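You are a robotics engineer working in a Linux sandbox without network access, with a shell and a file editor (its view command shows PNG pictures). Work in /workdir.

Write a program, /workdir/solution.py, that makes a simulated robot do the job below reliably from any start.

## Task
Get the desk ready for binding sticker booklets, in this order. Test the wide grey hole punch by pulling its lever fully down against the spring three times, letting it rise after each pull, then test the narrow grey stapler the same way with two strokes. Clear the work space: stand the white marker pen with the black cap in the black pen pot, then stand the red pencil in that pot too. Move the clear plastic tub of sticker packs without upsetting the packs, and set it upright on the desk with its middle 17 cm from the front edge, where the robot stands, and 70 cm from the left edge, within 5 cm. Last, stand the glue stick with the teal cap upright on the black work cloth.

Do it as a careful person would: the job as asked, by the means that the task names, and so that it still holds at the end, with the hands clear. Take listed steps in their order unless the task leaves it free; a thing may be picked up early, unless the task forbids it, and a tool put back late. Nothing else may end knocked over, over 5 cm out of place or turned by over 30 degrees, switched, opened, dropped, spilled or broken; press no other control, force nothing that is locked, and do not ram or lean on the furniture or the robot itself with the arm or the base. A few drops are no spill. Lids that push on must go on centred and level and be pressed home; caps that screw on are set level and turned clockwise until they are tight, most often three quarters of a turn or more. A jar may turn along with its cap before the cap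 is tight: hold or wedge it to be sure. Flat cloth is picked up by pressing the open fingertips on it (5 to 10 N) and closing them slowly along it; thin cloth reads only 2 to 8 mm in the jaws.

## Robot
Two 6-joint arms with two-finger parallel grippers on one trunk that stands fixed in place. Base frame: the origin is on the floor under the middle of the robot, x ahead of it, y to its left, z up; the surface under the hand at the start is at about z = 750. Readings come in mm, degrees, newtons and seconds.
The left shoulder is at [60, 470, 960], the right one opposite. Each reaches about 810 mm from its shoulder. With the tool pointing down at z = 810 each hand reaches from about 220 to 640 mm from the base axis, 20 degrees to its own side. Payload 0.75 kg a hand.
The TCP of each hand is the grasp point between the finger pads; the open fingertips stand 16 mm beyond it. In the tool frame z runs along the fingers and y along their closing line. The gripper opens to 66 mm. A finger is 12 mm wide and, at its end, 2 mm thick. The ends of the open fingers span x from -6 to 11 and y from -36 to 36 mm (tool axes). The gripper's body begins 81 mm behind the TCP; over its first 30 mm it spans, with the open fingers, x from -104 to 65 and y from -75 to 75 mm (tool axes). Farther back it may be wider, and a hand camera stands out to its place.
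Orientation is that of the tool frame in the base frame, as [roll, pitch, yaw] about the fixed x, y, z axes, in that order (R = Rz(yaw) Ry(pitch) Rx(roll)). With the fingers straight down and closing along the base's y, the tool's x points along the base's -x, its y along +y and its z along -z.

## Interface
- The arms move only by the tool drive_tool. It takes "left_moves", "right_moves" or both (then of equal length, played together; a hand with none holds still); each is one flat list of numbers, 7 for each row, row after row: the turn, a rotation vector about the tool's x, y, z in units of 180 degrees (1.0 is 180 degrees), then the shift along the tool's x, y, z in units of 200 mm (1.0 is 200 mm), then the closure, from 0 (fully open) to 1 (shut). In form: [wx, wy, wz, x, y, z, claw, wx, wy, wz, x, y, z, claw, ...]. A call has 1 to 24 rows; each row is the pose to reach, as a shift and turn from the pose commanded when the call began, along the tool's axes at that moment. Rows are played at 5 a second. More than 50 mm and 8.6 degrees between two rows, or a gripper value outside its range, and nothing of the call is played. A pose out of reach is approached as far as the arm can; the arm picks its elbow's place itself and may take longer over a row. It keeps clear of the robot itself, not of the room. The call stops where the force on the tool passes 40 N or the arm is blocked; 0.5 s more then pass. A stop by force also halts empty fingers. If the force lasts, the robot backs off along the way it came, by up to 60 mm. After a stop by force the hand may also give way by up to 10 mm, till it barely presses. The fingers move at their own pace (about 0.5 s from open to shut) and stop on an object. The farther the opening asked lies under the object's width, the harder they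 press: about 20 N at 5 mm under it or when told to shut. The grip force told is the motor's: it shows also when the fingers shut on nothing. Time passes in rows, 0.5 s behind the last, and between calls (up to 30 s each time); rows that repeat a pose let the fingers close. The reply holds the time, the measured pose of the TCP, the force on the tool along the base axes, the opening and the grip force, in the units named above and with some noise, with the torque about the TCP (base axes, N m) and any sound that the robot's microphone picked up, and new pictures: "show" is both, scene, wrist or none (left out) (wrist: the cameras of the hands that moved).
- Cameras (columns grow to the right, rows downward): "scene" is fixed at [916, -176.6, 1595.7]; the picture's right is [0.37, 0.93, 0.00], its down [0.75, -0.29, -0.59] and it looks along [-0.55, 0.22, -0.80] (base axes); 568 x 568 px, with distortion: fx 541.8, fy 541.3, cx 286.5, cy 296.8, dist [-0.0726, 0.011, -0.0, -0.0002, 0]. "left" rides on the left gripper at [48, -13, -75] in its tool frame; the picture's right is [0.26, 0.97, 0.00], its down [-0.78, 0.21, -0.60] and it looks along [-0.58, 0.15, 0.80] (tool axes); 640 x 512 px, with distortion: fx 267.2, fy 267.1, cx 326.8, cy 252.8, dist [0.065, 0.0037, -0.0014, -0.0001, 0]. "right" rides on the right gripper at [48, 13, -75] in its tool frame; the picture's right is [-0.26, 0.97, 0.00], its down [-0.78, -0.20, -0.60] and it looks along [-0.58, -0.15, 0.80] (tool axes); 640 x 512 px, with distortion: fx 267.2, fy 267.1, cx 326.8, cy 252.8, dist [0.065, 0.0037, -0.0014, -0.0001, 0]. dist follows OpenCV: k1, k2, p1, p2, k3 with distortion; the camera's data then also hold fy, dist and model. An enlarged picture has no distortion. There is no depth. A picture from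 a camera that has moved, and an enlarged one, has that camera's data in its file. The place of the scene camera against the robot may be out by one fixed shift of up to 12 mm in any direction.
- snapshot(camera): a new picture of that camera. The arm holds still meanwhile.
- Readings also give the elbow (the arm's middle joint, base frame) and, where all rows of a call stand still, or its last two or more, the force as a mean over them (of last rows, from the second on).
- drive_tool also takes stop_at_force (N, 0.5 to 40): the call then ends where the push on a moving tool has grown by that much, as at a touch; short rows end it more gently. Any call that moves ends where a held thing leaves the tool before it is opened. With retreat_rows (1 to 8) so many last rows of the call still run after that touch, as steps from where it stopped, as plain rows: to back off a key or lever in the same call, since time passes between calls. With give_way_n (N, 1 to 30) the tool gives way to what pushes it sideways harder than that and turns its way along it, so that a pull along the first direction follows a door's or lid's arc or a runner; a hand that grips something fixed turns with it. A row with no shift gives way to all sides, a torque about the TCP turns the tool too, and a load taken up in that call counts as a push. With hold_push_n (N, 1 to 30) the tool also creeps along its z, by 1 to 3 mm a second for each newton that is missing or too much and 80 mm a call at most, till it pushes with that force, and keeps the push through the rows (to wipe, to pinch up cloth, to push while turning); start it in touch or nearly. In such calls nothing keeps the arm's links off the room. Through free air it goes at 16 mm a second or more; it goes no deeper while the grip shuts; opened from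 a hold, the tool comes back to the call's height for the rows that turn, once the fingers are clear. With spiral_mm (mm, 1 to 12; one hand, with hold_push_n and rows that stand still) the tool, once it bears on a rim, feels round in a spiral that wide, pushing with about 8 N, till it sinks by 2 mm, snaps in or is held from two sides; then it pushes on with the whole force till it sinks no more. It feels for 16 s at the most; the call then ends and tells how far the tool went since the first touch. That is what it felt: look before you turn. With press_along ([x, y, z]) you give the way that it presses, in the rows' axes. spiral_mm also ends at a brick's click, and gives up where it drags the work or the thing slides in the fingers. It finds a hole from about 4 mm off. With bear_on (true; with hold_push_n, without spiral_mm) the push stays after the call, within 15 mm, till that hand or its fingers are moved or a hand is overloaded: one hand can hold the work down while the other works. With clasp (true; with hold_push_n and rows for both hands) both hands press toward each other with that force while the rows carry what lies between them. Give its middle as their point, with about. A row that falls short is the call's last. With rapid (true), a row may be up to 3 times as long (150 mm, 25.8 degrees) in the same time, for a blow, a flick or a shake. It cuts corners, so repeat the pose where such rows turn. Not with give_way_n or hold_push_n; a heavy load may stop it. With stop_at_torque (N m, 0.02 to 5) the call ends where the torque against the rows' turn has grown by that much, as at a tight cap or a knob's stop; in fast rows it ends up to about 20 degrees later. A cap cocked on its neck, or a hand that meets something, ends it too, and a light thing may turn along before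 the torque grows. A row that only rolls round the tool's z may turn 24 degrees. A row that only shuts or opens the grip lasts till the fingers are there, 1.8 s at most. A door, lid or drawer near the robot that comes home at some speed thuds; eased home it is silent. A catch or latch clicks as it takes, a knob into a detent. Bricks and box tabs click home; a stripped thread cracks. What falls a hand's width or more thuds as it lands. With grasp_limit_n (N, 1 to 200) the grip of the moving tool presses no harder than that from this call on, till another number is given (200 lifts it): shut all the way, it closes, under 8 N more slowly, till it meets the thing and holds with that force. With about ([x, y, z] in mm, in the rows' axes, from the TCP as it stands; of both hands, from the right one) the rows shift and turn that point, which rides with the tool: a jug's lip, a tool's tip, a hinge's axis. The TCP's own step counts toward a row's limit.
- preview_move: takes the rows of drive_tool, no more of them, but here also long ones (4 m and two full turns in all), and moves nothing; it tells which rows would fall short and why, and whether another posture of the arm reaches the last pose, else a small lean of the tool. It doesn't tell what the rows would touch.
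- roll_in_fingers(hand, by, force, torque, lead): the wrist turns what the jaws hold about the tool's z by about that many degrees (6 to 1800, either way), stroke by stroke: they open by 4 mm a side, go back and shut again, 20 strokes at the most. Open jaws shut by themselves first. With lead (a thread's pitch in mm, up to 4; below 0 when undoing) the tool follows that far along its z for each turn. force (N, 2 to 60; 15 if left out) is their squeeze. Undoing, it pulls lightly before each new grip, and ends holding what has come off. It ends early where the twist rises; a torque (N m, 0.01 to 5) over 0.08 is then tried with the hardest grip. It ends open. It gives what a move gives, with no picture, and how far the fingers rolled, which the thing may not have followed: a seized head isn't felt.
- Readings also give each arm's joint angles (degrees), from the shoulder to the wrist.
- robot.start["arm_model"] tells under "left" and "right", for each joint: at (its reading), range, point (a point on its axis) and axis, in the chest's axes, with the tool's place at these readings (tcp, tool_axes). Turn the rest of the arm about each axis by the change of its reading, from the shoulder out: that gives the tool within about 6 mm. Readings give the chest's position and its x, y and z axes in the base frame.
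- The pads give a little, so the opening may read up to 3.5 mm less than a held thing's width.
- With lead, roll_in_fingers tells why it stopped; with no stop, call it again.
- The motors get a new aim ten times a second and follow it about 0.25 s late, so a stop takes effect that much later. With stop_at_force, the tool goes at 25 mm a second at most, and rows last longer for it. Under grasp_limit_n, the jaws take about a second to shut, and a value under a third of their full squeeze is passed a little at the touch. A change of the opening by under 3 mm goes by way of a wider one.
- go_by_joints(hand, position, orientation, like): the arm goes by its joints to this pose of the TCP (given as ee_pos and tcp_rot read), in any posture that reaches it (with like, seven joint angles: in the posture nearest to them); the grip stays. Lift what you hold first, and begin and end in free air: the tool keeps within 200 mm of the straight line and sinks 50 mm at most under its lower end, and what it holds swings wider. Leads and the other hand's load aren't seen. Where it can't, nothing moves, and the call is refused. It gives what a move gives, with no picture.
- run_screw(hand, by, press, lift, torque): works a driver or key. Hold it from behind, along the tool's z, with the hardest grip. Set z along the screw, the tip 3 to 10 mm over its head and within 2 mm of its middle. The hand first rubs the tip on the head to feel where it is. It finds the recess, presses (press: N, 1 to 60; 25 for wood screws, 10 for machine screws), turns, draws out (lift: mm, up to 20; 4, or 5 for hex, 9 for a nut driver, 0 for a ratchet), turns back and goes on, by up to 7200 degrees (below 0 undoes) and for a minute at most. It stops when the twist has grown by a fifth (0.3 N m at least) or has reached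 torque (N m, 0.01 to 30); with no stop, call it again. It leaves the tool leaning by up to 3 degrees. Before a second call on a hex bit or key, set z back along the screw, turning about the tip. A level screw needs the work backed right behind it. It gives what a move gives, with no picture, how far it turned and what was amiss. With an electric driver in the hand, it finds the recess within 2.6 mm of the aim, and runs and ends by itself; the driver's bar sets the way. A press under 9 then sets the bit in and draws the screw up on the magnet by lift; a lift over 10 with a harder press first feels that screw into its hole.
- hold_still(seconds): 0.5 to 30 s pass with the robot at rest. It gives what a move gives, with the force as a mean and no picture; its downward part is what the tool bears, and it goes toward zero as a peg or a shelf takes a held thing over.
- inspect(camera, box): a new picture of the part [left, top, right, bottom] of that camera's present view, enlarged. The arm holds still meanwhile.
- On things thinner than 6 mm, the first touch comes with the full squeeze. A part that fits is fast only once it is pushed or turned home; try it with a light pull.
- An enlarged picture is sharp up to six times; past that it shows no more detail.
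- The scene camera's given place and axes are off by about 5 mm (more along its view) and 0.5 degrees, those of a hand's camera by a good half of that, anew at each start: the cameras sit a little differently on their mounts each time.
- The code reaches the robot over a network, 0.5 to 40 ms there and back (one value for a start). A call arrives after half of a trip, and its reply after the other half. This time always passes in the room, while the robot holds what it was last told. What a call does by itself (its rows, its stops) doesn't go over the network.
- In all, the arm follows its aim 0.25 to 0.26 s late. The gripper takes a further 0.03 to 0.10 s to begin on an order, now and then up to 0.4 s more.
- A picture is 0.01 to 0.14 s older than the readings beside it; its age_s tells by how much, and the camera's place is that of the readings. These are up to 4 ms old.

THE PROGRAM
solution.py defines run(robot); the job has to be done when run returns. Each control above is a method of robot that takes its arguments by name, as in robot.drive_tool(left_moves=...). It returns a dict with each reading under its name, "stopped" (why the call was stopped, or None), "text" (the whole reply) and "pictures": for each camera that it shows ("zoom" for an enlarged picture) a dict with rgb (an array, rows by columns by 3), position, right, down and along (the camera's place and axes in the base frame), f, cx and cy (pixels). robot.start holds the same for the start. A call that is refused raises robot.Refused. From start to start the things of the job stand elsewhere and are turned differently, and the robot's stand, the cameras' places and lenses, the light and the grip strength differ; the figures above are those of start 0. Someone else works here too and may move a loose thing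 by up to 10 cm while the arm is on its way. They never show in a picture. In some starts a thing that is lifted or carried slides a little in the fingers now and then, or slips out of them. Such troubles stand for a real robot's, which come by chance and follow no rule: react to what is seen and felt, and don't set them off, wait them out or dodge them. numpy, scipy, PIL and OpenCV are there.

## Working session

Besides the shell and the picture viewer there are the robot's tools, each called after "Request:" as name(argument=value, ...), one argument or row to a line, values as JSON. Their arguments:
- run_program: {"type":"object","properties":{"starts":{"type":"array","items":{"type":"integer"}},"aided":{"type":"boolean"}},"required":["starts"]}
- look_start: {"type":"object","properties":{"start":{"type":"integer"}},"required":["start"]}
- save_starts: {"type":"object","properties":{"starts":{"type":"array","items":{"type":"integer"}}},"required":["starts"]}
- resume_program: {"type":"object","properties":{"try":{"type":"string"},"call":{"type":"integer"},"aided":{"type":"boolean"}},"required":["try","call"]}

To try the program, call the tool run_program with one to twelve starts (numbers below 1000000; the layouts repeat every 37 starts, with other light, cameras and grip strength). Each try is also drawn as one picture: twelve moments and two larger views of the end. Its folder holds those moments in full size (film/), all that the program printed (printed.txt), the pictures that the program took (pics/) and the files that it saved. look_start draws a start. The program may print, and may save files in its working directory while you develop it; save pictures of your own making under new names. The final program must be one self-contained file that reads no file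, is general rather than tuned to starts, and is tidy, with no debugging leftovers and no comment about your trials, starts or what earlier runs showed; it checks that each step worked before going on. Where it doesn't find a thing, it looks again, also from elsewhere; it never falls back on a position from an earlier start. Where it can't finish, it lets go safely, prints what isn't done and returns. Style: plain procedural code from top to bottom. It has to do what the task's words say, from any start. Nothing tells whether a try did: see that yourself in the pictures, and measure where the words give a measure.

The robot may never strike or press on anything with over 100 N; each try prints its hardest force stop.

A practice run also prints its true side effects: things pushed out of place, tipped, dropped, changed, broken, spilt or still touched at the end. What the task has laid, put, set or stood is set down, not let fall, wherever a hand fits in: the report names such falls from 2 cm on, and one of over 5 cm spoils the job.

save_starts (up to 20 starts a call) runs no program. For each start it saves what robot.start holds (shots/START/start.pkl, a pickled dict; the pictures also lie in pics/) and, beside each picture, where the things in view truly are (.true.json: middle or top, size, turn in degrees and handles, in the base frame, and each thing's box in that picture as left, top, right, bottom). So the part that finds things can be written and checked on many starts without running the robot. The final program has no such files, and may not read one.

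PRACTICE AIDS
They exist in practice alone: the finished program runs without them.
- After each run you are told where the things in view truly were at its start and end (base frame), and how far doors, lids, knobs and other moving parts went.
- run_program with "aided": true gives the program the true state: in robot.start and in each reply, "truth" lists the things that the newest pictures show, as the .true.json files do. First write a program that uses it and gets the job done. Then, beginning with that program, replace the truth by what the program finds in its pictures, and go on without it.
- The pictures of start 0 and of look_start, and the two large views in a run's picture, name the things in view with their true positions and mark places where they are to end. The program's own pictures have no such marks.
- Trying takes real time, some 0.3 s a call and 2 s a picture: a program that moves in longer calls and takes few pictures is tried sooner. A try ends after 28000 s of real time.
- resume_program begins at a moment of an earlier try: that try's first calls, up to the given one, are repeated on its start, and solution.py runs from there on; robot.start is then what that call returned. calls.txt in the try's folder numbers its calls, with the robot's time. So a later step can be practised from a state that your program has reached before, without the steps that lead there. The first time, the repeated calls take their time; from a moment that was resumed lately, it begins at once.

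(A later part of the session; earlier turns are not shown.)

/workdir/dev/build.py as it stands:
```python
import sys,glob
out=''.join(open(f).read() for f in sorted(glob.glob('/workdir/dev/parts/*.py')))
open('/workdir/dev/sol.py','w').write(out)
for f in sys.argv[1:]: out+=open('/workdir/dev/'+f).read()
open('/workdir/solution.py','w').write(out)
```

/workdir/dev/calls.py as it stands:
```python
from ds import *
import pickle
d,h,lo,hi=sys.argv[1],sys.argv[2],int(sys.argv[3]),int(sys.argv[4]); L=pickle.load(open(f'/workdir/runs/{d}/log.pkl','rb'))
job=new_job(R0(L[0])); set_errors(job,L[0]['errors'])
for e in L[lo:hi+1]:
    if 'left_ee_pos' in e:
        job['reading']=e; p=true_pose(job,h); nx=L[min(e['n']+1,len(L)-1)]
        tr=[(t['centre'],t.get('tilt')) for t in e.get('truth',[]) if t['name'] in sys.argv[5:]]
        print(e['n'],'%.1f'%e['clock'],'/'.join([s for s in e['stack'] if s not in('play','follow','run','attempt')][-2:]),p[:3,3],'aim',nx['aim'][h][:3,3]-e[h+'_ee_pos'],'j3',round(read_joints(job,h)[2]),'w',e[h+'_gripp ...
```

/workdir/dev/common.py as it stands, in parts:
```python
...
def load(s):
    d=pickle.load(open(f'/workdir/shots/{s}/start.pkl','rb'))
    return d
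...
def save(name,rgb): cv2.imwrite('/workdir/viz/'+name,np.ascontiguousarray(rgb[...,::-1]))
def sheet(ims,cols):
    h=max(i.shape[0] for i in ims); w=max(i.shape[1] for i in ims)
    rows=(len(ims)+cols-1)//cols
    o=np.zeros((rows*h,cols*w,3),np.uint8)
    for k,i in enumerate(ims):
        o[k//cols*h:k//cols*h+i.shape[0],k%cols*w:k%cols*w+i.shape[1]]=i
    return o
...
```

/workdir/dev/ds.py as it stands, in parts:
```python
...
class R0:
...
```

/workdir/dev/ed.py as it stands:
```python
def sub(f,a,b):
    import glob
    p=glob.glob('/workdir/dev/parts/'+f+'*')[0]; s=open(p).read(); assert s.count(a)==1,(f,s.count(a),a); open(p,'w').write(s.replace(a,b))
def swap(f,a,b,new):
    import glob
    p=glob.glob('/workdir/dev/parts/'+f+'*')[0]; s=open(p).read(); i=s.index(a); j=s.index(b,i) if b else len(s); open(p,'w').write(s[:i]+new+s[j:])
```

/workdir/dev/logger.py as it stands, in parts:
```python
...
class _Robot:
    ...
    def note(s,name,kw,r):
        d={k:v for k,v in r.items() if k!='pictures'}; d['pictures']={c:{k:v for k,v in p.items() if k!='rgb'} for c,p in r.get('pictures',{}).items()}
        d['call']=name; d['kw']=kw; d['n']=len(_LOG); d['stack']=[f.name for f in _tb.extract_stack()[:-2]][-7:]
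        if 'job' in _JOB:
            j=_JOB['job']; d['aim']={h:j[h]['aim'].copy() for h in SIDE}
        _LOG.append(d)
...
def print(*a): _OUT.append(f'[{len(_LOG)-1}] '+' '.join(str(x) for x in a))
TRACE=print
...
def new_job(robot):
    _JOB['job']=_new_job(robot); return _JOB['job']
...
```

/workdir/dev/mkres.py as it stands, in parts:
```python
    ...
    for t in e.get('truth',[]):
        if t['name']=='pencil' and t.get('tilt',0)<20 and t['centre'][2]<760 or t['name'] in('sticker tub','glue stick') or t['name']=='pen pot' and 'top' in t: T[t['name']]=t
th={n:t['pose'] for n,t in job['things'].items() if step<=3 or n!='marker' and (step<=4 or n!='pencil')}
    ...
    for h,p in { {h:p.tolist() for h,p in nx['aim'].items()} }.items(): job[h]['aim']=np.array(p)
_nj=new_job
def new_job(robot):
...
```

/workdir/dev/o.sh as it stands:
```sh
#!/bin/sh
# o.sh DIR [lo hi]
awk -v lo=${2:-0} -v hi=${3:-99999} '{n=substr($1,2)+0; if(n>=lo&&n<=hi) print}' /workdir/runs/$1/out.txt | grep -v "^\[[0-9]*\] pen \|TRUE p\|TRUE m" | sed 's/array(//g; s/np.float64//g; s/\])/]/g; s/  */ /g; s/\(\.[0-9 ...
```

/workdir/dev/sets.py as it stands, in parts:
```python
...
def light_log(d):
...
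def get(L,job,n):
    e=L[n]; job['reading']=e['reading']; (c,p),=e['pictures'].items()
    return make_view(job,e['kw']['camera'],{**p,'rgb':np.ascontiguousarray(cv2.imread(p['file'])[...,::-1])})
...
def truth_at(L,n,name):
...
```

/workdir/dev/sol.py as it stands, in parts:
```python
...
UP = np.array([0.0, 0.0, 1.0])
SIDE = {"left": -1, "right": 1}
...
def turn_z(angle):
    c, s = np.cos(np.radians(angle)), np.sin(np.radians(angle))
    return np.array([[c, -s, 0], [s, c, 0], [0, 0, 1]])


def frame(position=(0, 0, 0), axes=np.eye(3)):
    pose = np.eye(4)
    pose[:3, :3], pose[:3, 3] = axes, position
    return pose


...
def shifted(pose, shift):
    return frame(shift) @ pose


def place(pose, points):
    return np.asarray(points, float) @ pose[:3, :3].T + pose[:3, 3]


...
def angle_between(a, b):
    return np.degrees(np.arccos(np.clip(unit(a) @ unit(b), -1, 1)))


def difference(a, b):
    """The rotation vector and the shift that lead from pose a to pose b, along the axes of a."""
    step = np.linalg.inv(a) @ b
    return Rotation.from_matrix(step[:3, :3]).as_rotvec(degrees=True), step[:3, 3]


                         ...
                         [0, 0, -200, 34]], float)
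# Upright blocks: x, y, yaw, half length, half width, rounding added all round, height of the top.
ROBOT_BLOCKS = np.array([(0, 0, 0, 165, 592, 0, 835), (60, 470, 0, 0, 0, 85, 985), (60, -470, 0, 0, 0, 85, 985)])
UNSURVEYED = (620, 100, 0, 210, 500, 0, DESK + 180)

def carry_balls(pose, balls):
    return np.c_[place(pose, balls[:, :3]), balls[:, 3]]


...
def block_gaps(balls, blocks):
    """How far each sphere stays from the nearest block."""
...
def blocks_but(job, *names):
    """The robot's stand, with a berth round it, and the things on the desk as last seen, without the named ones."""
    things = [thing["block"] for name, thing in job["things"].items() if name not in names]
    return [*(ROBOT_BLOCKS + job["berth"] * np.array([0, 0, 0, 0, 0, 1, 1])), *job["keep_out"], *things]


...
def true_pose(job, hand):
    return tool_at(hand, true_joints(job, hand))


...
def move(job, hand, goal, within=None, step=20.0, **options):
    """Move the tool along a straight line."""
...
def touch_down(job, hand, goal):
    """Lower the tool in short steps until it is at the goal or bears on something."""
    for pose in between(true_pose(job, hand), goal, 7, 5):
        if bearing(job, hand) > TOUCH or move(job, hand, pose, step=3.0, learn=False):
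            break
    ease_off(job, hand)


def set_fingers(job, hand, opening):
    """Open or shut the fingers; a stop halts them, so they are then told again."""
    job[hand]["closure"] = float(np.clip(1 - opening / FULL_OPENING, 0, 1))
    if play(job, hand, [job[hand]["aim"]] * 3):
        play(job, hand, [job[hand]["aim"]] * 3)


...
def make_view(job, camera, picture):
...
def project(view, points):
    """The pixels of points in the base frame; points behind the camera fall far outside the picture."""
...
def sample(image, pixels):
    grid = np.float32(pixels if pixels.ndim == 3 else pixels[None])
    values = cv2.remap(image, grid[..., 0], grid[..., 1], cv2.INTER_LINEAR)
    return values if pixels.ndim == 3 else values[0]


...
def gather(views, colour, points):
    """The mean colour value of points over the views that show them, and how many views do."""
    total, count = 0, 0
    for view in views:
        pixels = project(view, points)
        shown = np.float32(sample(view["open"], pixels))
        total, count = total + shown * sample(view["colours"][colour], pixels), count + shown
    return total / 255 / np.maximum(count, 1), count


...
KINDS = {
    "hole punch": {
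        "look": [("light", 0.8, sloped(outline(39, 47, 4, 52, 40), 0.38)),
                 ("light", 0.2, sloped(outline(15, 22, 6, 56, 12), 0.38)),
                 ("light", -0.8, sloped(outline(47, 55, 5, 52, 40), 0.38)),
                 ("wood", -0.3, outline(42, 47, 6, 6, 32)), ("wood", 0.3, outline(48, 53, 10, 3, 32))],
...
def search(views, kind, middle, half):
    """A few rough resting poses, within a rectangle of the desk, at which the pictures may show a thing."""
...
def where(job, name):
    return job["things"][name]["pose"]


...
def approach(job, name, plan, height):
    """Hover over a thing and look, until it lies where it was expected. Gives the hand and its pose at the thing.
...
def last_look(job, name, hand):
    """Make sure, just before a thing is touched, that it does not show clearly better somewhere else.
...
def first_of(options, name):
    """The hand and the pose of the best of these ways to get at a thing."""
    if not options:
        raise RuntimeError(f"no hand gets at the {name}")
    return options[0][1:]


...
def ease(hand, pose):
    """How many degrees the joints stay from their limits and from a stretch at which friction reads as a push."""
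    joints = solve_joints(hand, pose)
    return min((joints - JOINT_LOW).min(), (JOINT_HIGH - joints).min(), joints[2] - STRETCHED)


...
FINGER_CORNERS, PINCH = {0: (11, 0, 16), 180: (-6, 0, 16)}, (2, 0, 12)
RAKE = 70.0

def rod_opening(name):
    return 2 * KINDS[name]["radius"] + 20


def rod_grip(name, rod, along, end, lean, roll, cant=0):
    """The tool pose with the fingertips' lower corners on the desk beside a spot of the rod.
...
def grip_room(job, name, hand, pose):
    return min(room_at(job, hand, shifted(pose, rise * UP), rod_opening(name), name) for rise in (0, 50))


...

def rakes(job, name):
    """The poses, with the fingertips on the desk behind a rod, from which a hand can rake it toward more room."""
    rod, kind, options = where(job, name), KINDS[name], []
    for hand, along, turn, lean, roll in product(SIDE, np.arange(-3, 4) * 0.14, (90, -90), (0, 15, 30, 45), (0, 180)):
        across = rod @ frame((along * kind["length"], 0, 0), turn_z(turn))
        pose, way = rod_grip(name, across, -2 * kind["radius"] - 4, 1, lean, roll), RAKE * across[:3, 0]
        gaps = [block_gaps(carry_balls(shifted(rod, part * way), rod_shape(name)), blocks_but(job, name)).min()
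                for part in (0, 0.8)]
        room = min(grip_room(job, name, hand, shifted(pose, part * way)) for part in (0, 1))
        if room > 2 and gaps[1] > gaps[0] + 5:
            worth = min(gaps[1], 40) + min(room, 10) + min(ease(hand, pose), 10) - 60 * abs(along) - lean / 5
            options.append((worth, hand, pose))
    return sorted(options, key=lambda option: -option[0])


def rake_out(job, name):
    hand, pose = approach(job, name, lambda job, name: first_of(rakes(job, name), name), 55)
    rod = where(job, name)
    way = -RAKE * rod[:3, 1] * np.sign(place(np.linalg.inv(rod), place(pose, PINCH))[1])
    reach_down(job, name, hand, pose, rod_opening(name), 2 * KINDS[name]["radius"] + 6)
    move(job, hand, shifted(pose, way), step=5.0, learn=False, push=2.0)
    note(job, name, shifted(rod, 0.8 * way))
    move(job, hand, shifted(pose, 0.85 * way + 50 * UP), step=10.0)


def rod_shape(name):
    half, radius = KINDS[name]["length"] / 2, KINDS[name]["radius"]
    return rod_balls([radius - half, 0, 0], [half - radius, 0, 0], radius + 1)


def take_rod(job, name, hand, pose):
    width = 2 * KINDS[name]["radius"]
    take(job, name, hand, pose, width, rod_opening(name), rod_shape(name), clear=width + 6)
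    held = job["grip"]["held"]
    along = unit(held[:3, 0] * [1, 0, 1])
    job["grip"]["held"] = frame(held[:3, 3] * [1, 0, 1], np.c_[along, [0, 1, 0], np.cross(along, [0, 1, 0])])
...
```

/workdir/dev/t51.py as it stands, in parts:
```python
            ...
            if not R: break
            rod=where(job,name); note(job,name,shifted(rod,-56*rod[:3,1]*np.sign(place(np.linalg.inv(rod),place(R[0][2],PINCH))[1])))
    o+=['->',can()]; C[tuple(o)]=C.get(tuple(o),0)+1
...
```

```bash
cd /workdir/dev; cat ../runs/028_start143/out.txt; python3 - <<'E'
import pickle
O=pickle.load(open('/workdir/runs/028_start143/prev.pkl','rb')); print(len(O))
for k in (0,9): print(O[k][:5],O[k][-1][:1500]); print()
E
ls ../runs/028_start143/pics
```

```text
[127] All done.
112
(0, 230, 180, 0, 0) left hand would fall short: row 1, 2, 3, 4, 5, 6, 7, 8, 9, 10, 11, 12, 13, 14, 15, 16, 17, 18, 19, 20, 21, 22, 23, 24 (row 1: joint 6 at its end (1 is at the shoulder); short by 79.0 mm and 54.0 degrees; no clear posture reaches the last pose from here)

(0, 230, 180, 45, 0) left hand would fall short: row 1, 2, 3, 4, 5, 6, 7, 8, 9, 10, 11, 12, 13, 14, 15, 16, 17, 18, 19, 20, 21, 22, 23, 24 (row 1: joint 6 at its end (1 is at the shoulder); short by 50.0 mm and 36.0 degrees; no clear posture reaches the last pose from here)

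000_left.json
000_left.png
000_right.json
000_right.png
000_scene.json
000_scene.png
130_left.json
130_left.png
```

```bash
cd /workdir/dev; cat > t58.py <<'E'
import pickle,re,sys
O=pickle.load(open(f'/workdir/runs/{sys.argv[1]}/prev.pkl','rb'))
for o,y,az,lean,roll,xs,ok,gaps,txt in O:
    m=re.search(r'fall short: row (\d+).*?\(row \d+: (.*?)[;(]',txt); k=int(m[1])-1-(24-len(xs)) if m else None
    if k is not None and k<0: continue
    print(o,y,az,lean,roll,'|','all ok' if k is None else 'first bad x=%d gap %.0f ok=%d %s'%(xs[k],gaps[k],ok[k],m[2][:30]))
E
python3 t58.py 028_start143
```

```text
0 230 180 0 0 | first bad x=215 gap 19 ok=1 joint 6 at its end 
0 230 180 0 90 | first bad x=195 gap -0 ok=1 the arm would meet the robot's
0 230 180 0 180 | first bad x=195 gap 4 ok=1 the arm would meet the robot's
0 230 180 15 0 | first bad x=215 gap 38 ok=1 joint 6 at its end 
0 230 180 15 90 | first bad x=179 gap 2 ok=1 the arm would meet the robot's
0 230 180 15 180 | first bad x=175 gap 2 ok=1 the arm would meet the robot's
0 230 180 30 0 | first bad x=215 gap 44 ok=1 joint 6 at its end 
0 230 180 30 90 | first bad x=167 gap -1 ok=1 the arm would meet the robot's
0 230 180 30 180 | first bad x=167 gap -2 ok=1 the arm would meet the robot's
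0 230 180 45 0 | first bad x=215 gap 45 ok=1 joint 6 at its end 
0 230 180 45 90 | first bad x=163 gap -2 ok=1 the arm would meet the robot's
0 230 180 45 180 | first bad x=167 gap -2 ok=1 the arm would meet the robot's
0 230 180 60 0 | first bad x=215 gap 47 ok=1 joint 6 at its end 
0 230 180 60 90 | first bad x=159 gap -4 ok=1 the arm would meet the robot's
0 230 180 60 180 | first bad x=159 gap -4 ok=1 the arm would meet the robot's
0 230 135 30 0 | first bad x=215 gap 26 ok=0 joint 6 at its end 
0 230 135 30 90 | first bad x=179 gap -0 ok=1 the arm would meet the robot's
0 230 135 30 180 | first bad x=183 gap 2 ok=1 the arm would meet the robot's
0 230 135 45 90 | first bad x=171 gap -1 ok=1 the arm would meet the robot's
0 230 135 45 180 | first bad x=183 gap 10 ok=1 the arm would meet the robot's
0 230 135 60 90 | first bad x=167 gap -2 ok=1 the arm would meet the robot's
0 230 135 60 180 | first bad x=171 gap 1 ok=1 the arm would meet the robot's
0 230 225 30 0 | first bad x=187 gap 5 ok=1 the arm would meet the robot's
0 230 225 30 90 | first bad x=183 gap -1 ok=1 the arm would meet the robot's
0 230 225 30 180 | first bad x=191 gap 8 ok=1 the arm would meet the robot's
0 230 225 45 0 | first bad x=187 gap 12 ok=1 the arm would meet the robot's
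0 230 225 45 90 | first bad x=187 gap -2 ok=1 the arm would meet the robot's
0 230 225 45 180 | first bad x=183 gap 10 ok=1 the arm would meet the robot's
0 230 225 60 0 | first bad x=175 gap 5 ok=0 the arm would meet the robot's
0 230 225 60 90 | first bad x=183 gap 4 ok=1 the arm would meet the robot's
0 230 225 60 180 | first bad x=171 gap 1 ok=1 the arm would meet the robot's
0 400 180 0 0 | first bad x=215 gap -22 ok=1 the arm would meet the robot's
0 400 180 0 90 | first bad x=215 gap 8 ok=1 the arm would meet the robot's
0 400 180 0 180 | first bad x=195 gap 4 ok=1 the arm would meet the robot's
0 400 180 15 0 | first bad x=215 gap 7 ok=1 joint 6 at its end 
0 400 180 15 90 | first bad x=203 gap 22 ok=1 the arm would meet the robot's
0 400 180 15 180 | first bad x=175 gap 2 ok=1 the arm would meet the robot's
0 400 180 30 90 | first bad x=175 gap 7 ok=1 the arm would meet the robot's
0 400 180 30 180 | first bad x=167 gap -2 ok=1 the arm would meet the robot's
0 400 180 45 90 | first bad x=163 gap -2 ok=1 the arm would meet the robot's
0 400 180 45 180 | first bad x=163 gap -3 ok=1 the arm would meet the robot's
0 400 180 60 90 | first bad x=155 gap -5 ok=1 the arm would meet the robot's
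0 400 180 60 180 | first bad x=159 gap -4 ok=1 the arm would meet the robot's
0 400 135 30 90 | first bad x=179 gap -0 ok=1 the arm would meet the robot's
0 400 135 30 180 | first bad x=191 gap 8 ok=1 the arm would meet the robot's
0 400 135 45 90 | first bad x=171 gap -1 ok=1 the arm would meet the robot's
0 400 135 45 180 | first bad x=183 gap 10 ok=1 the arm would meet the robot's
0 400 135 60 90 | first bad x=167 gap -2 ok=1 the arm would meet the robot's
0 400 135 60 180 | first bad x=171 gap 1 ok=1 the arm would meet the robot's
0 400 225 30 0 | first bad x=195 gap 10 ok=1 the arm would meet the robot's
0 400 225 30 90 | first bad x=207 gap 13 ok=1 the arm would meet the robot's
0 400 225 30 180 | first bad x=195 gap 11 ok=1 the arm would meet the robot's
0 400 225 45 90 | first bad x=191 gap 1 ok=1 the arm would meet the robot's
0 400 225 45 180 | first bad x=183 gap 10 ok=1 the arm would meet the robot's
0 400 225 60 90 | first bad x=183 gap 4 ok=1 the arm would meet the robot's
0 400 225 60 180 | first bad x=171 gap 1 ok=1 the arm would meet the robot's
28 230 180 0 0 | first bad x=215 gap 19 ok=1 joint 6 at its end 
28 230 180 0 90 | first bad x=211 gap 2 ok=1 the arm would meet the robot's
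28 230 180 0 180 | first bad x=195 gap 4 ok=1 the arm would meet the robot's
28 230 180 15 0 | first bad x=215 gap 38 ok=1 joint 6 at its end 
28 230 180 15 90 | first bad x=191 gap 1 ok=1 the arm would meet the robot's
28 230 180 15 180 | first bad x=175 gap 2 ok=1 the arm would meet the robot's
28 230 180 30 0 | first bad x=215 gap 44 ok=1 joint 6 at its end 
28 230 180 30 90 | first bad x=179 gap -2 ok=1 the arm would meet the robot's
28 230 180 30 180 | first bad x=167 gap -2 ok=1 the arm would meet the robot's
28 230 180 45 0 | first bad x=215 gap 45 ok=1 joint 6 at its end 
28 230 180 45 90 | first bad x=179 gap 2 ok=1 the arm would meet the robot's
28 230 180 45 180 | first bad x=167 gap -2 ok=1 the arm would meet the robot's
28 230 180 60 0 | first bad x=215 gap 47 ok=1 joint 6 at its end 
28 230 180 60 90 | first bad x=175 gap 1 ok=1 the arm would meet the robot's
28 230 180 60 180 | first bad x=159 gap -4 ok=1 the arm would meet the robot's
28 230 135 30 0 | first bad x=215 gap 26 ok=0 joint 6 at its end 
28 230 135 30 90 | first bad x=187 gap 5 ok=1 the arm would meet the robot's
28 230 135 30 180 | first bad x=191 gap 8 ok=1 the arm would meet the robot's
28 230 135 45 90 | first bad x=179 gap 0 ok=1 the arm would meet the robot's
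28 230 135 45 180 | first bad x=183 gap 2 ok=1 the arm would meet the robot's
28 230 135 60 90 | first bad x=179 gap 3 ok=1 the arm would meet the robot's
28 230 135 60 180 | first bad x=179 gap -1 ok=1 the arm would meet the robot's
28 230 225 30 0 | first bad x=191 gap 7 ok=1 the arm would meet the robot's
28 230 225 30 90 | first bad x=191 gap 2 ok=1 the arm would meet the robot's
28 230 225 30 180 | first bad x=191 gap 8 ok=1 the arm would meet the robot's
28 230 225 45 0 | first bad x=187 gap 6 ok=1 the arm would meet the robot's
28 230 225 45 90 | first bad x=187 gap -2 ok=1 the arm would meet the robot's
28 230 225 45 180 | first bad x=183 gap 2 ok=1 the arm would meet the robot's
28 230 225 60 0 | first bad x=179 gap -1 ok=0 the arm would meet the robot's
28 230 225 60 90 | first bad x=183 gap 4 ok=1 the arm would meet the robot's
28 230 225 60 180 | first bad x=179 gap -1 ok=1 the arm would meet the robot's
28 400 180 0 0 | first bad x=215 gap -22 ok=1 the arm would meet the robot's
28 400 180 0 90 | first bad x=215 gap 6 ok=1 the arm would meet the robot's
28 400 180 0 180 | first bad x=195 gap 4 ok=1 the arm would meet the robot's
28 400 180 15 0 | first bad x=215 gap 7 ok=1 joint 6 at its end 
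28 400 180 15 90 | first bad x=203 gap 13 ok=1 the arm would meet the robot's
28 400 180 15 180 | first bad x=175 gap 2 ok=1 the arm would meet the robot's
28 400 180 30 90 | first bad x=179 gap -2 ok=1 the arm would meet the robot's
28 400 180 30 180 | first bad x=167 gap -2 ok=1 the arm would meet the robot's
28 400 180 45 90 | first bad x=175 gap -2 ok=1 the arm would meet the robot's
28 400 180 45 180 | first bad x=163 gap -3 ok=1 the arm would meet the robot's
28 400 180 60 90 | first bad x=171 gap -2 ok=1 the arm would meet the robot's
28 400 180 60 180 | first bad x=159 gap -4 ok=1 the arm would meet the robot's
28 400 135 30 90 | first bad x=187 gap 5 ok=1 the arm would meet the robot's
28 400 135 30 180 | first bad x=191 gap 8 ok=1 the arm would meet the robot's
28 400 135 45 90 | first bad x=179 gap 0 ok=1 the arm would meet the robot's
28 400 135 45 180 | first bad x=183 gap 2 ok=1 the arm would meet the robot's
28 400 135 60 90 | first bad x=175 gap -1 ok=1 the arm would meet the robot's
28 400 135 60 180 | first bad x=175 gap -3 ok=1 the arm would meet the robot's
28 400 225 30 0 | first bad x=195 gap 10 ok=1 the arm would meet the robot's
28 400 225 30 90 | first bad x=207 gap 13 ok=1 the arm would meet the robot's
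28 400 225 30 180 | first bad x=195 gap 11 ok=1 the arm would meet the robot's
28 400 225 45 90 | first bad x=191 gap 1 ok=1 the arm would meet the robot's
28 400 225 45 180 | first bad x=183 gap 2 ok=1 the arm would meet the robot's
28 400 225 60 90 | first bad x=183 gap 4 ok=1 the arm would meet the robot's
28 400 225 60 180 | first bad x=175 gap -3 ok=1 the arm would meet the robot's
```

View /workdir/runs/028_start143/pics/130_left.png

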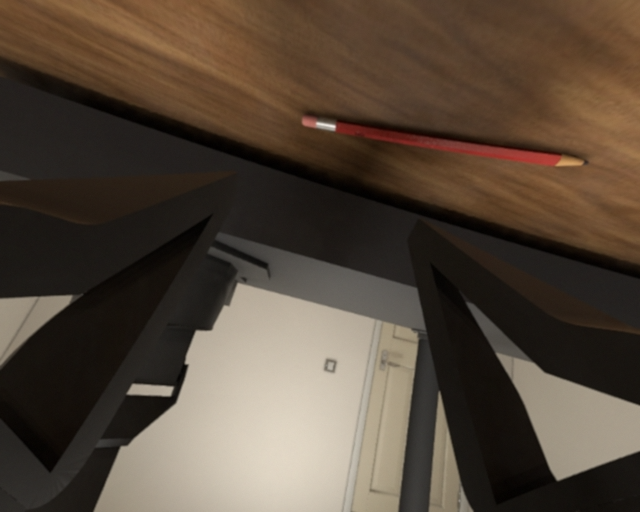

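```bash
cd /workdir/dev; python3 build.py logger.py; cat > t59.py <<'E'
from sets import *
d=sys.argv[1]; L,job=light_log(d); ims=[]
for n in map(int,sys.argv[3:]):
    v=get(L,job,n); im=v['rgb'].copy(); im[v['open']==0]//=2; T=truth_at(L,n,sys.argv[2])[0]
    for p in project(v,place(T,[[x,y,0] for x in(-86,0,86) for y in(-8,8)])): cv2.circle(im,np.int32(p),2,(0,255,0),-1)
    ims.append(cv2.resize(im,None,fx=512/im.shape[0],fy=512/im.shape[0]))
save('a.png',sheet(ims,2))
E
python3 t59.py 027_start143 pencil 159 160
```

```text
(no output)
```

View /workdir/viz/a.png

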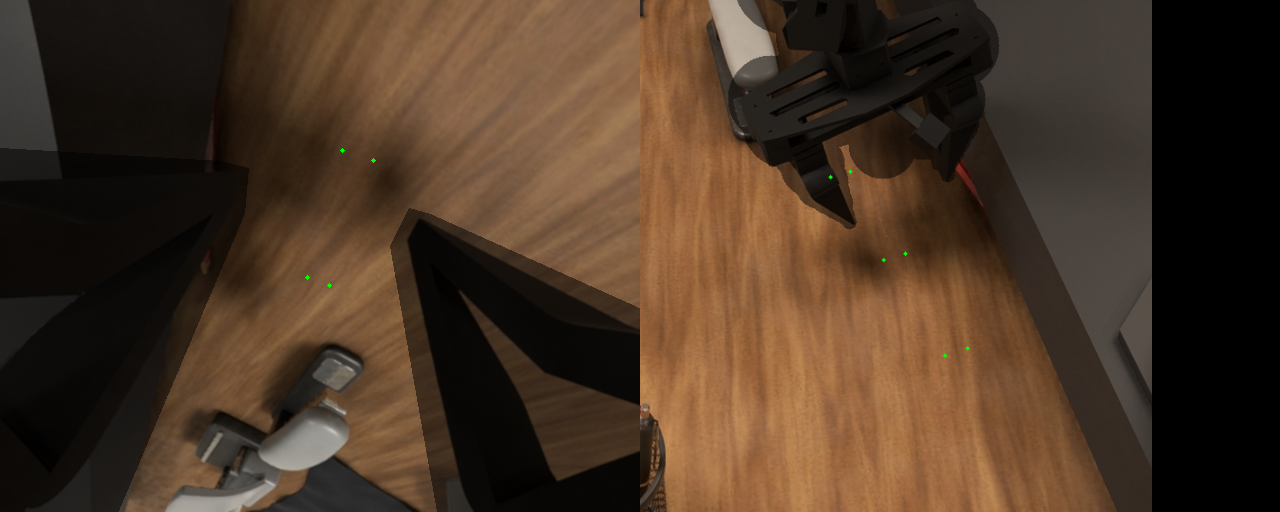

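```bash
cd /workdir/dev; python3 - <<'E'
from ed import sub,swap
swap('70','def rakes(job, name):','def rod_shape(name):','''def rakes(job, name):
    """The poses from which a hand can slide its fingertips down behind a rod and rake it toward more room.

    They may aim a little under the robot's stand, where the robot itself sets the limit.
    """
    rod, kind, bold, options = where(job, name), KINDS[name], {**job, "berth": -10.0}, []
    for hand, along, turn, lean, roll in product(SIDE, np.arange(-3, 4) * 0.14, (90, -90), (0, 15, 30, 45), (0, 180)):
        across = rod @ frame((along * kind["length"], 0, 0), turn_z(turn))
        pose, way = rod_grip(name, across, -2 * kind["radius"] - 4, 1, lean, roll), RAKE * across[:3, 0]
        gaps = [block_gaps(carry_balls(shifted(rod, part * way), rod_shape(name)), blocks_but(job, name)).min()
                for part in (0, 0.8)]
        room = min(grip_room(bold, name, hand, shifted(pose, part * way)) for part in (0, 1))
        if room > 2 and gaps[1] > gaps[0] + 5:
            worth = min(gaps[1], 40) + 3 * min(room, 23) + min(ease(hand, pose), 10) - 40 * abs(along) - lean / 5
            options.append((worth, hand, pose @ frame((0, 0, -RAKE_IN))))
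    return sorted(options, key=lambda option: -option[0])


def rake_out(job, name):
    hand, start = approach(job, name, lambda job, name: first_of(rakes(job, name), name), 35)
    rod, behind = where(job, name), start @ frame((0, 0, RAKE_IN))
    way = -RAKE * rod[:3, 1] * np.sign(place(np.linalg.inv(rod), place(behind, PINCH))[1])
    set_fingers(job, hand, rod_opening(name))
    move(job, hand, start, within=2.0)
    last_look(job, name, hand)
    if move(job, hand, behind, step=4.0, learn=False):
        behind[:2, 3] = true_pose(job, hand)[:2, 3]
        touch_down(job, hand, behind)
    TRACE("rake", difference(start @ frame((0, 0, RAKE_IN)), true_pose(job, hand)), place(true_pose(job, hand), PINCH), angle_between(start[:3, 2], -UP), job["berth"])
    move(job, hand, shifted(behind, way), step=5.0, learn=False, push=2.0)
    note(job, name, shifted(rod, 0.8 * way))
    move(job, hand, shifted(behind, 0.85 * way + 50 * UP), step=10.0)


''')
sub('70','RAKE = 70.0','RAKE_IN, RAKE = 40.0, 70.0')
s=open('t51.py').read().replace("place(R[0][2],PINCH)","place(R[0][2]@frame((0,0,40)),PINCH)"); open('t51.py','w').write(s)
s=open('mkres.py').read().replace("t.get('tilt',0)<20 and t['centre'][2]<760","t['centre'][2]<760"); open('mkres.py','w').write(s)
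E
python3 build.py logger.py; python3 mkres.py 027_start143 162 4; python3 - <<'E'
import re
s=open('/workdir/dev/res.py').read()
s=s.replace("_nj=new_job","    note(job,'pencil',frame((171.7,202.9,754),turn_z(-87)))\n_nj=new_job")
open('/workdir/dev/res.py','w').write(s)
E
python3 build.py res.py logger.py
```

```text
(no output)
```

Request:
resume_program(
  try="027_start143",
  call=162,
  aided=true,
)

```text
start 143: the program ran to its end; ended at 657 s after 118 calls; force stops 0; side effects: none; picture: runs/029_start143/film.png
truly, at the start (base frame, mm): hole punch lever middle [280.0, -110.0, 808.0], turned to -0.0 degrees (shut 0.0, open 16.0); stapler arm middle [310.0, 69.0, 791.0], turned to -0.0 degrees (shut 0.0, open 9.0); marker pen middle [428.0, 179.0, 759.0], turned -83.0 degrees; pen pot top [458.0, 462.0, 754.0], turned 43.0 degrees; pencil middle [241.0, 279.0, 754.0], turned -78.0 degrees; sticker tub middle [589.0, 77.0, 783.0], turned -135.0 degrees; desk front strip top [225.0, 50.0, 750.0], turned -90.0 degrees; glue stick middle [322.0, -200.0, 798.0], turned 62.0 degrees; work cloth middle [517.0, -239.0, 751.0]; pencil middle [466.0, 431.0, 839.0], turned 105.0 degrees; pen middle [486.0, 455.0, 825.0], turned 163.0 degrees; marker pen middle [444.0, 452.0, 821.0], turned 150.0 degrees; pen middle [431.0, 471.0, 825.0], turned -21.0 degrees; pencil middle [450.0, 493.0, 839.0], turned -76.0 degrees; pen middle [479.0, 481.0, 825.0], turned -135.0 degrees; pen pot middle [458.0, 462.0, 799.0], turned 43.0 degrees
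truly, at the end (base frame, mm): hole punch lever middle [283.0, -110.0, 808.0], turned to -0.0 degrees (shut 0.0, open 16.0); stapler arm middle [311.0, 68.0, 791.0], turned to -0.0 degrees (shut 0.0, open 9.0); marker pen middle [457.0, 469.0, 821.0], turned 28.0 degrees; pen pot top [458.0, 462.0, 754.0], turned 43.0 degrees; pencil middle [169.0, 233.0, 754.0], turned -80.0 degrees; sticker tub middle [589.0, 77.0, 783.0], turned -135.0 degrees; desk front strip top [225.0, 50.0, 750.0], turned -90.0 degrees; glue stick middle [322.0, -200.0, 798.0], turned 62.0 degrees; work cloth middle [517.0, -239.0, 751.0]; pencil middle [450.0, 493.0, 839.0], turned -76.0 degrees; pen middle [431.0, 471.0, 825.0], turned -21.0 degrees; pen middle [479.0, 481.0, 825.0], turned -135.0 degrees; marker pen middle [444.0, 452.0, 821.0], turned 150.0 degrees; pencil middle [466.0, 431.0, 839.0], turned 105.0 degrees; pen middle [486.0, 455.0, 825.0], turned 163.0 degrees; pen pot middle [458.0, 462.0, 799.0], turned 43.0 degrees
truly, parts that move: hole punch lever turns from 0 (shut) to 16 (open) degrees: -0 at the start, -0 to 16 on the way, -0 at the end; stapler arm turns from 0 (shut) to 9 (open) degrees: -0 at the start, -0 to 7.5 on the way, -0 at the end; pen case lid turns from 0 (shut) to 115 (open) degrees: -0 at the start, -0 to -0 on the way, -0 at the end
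```

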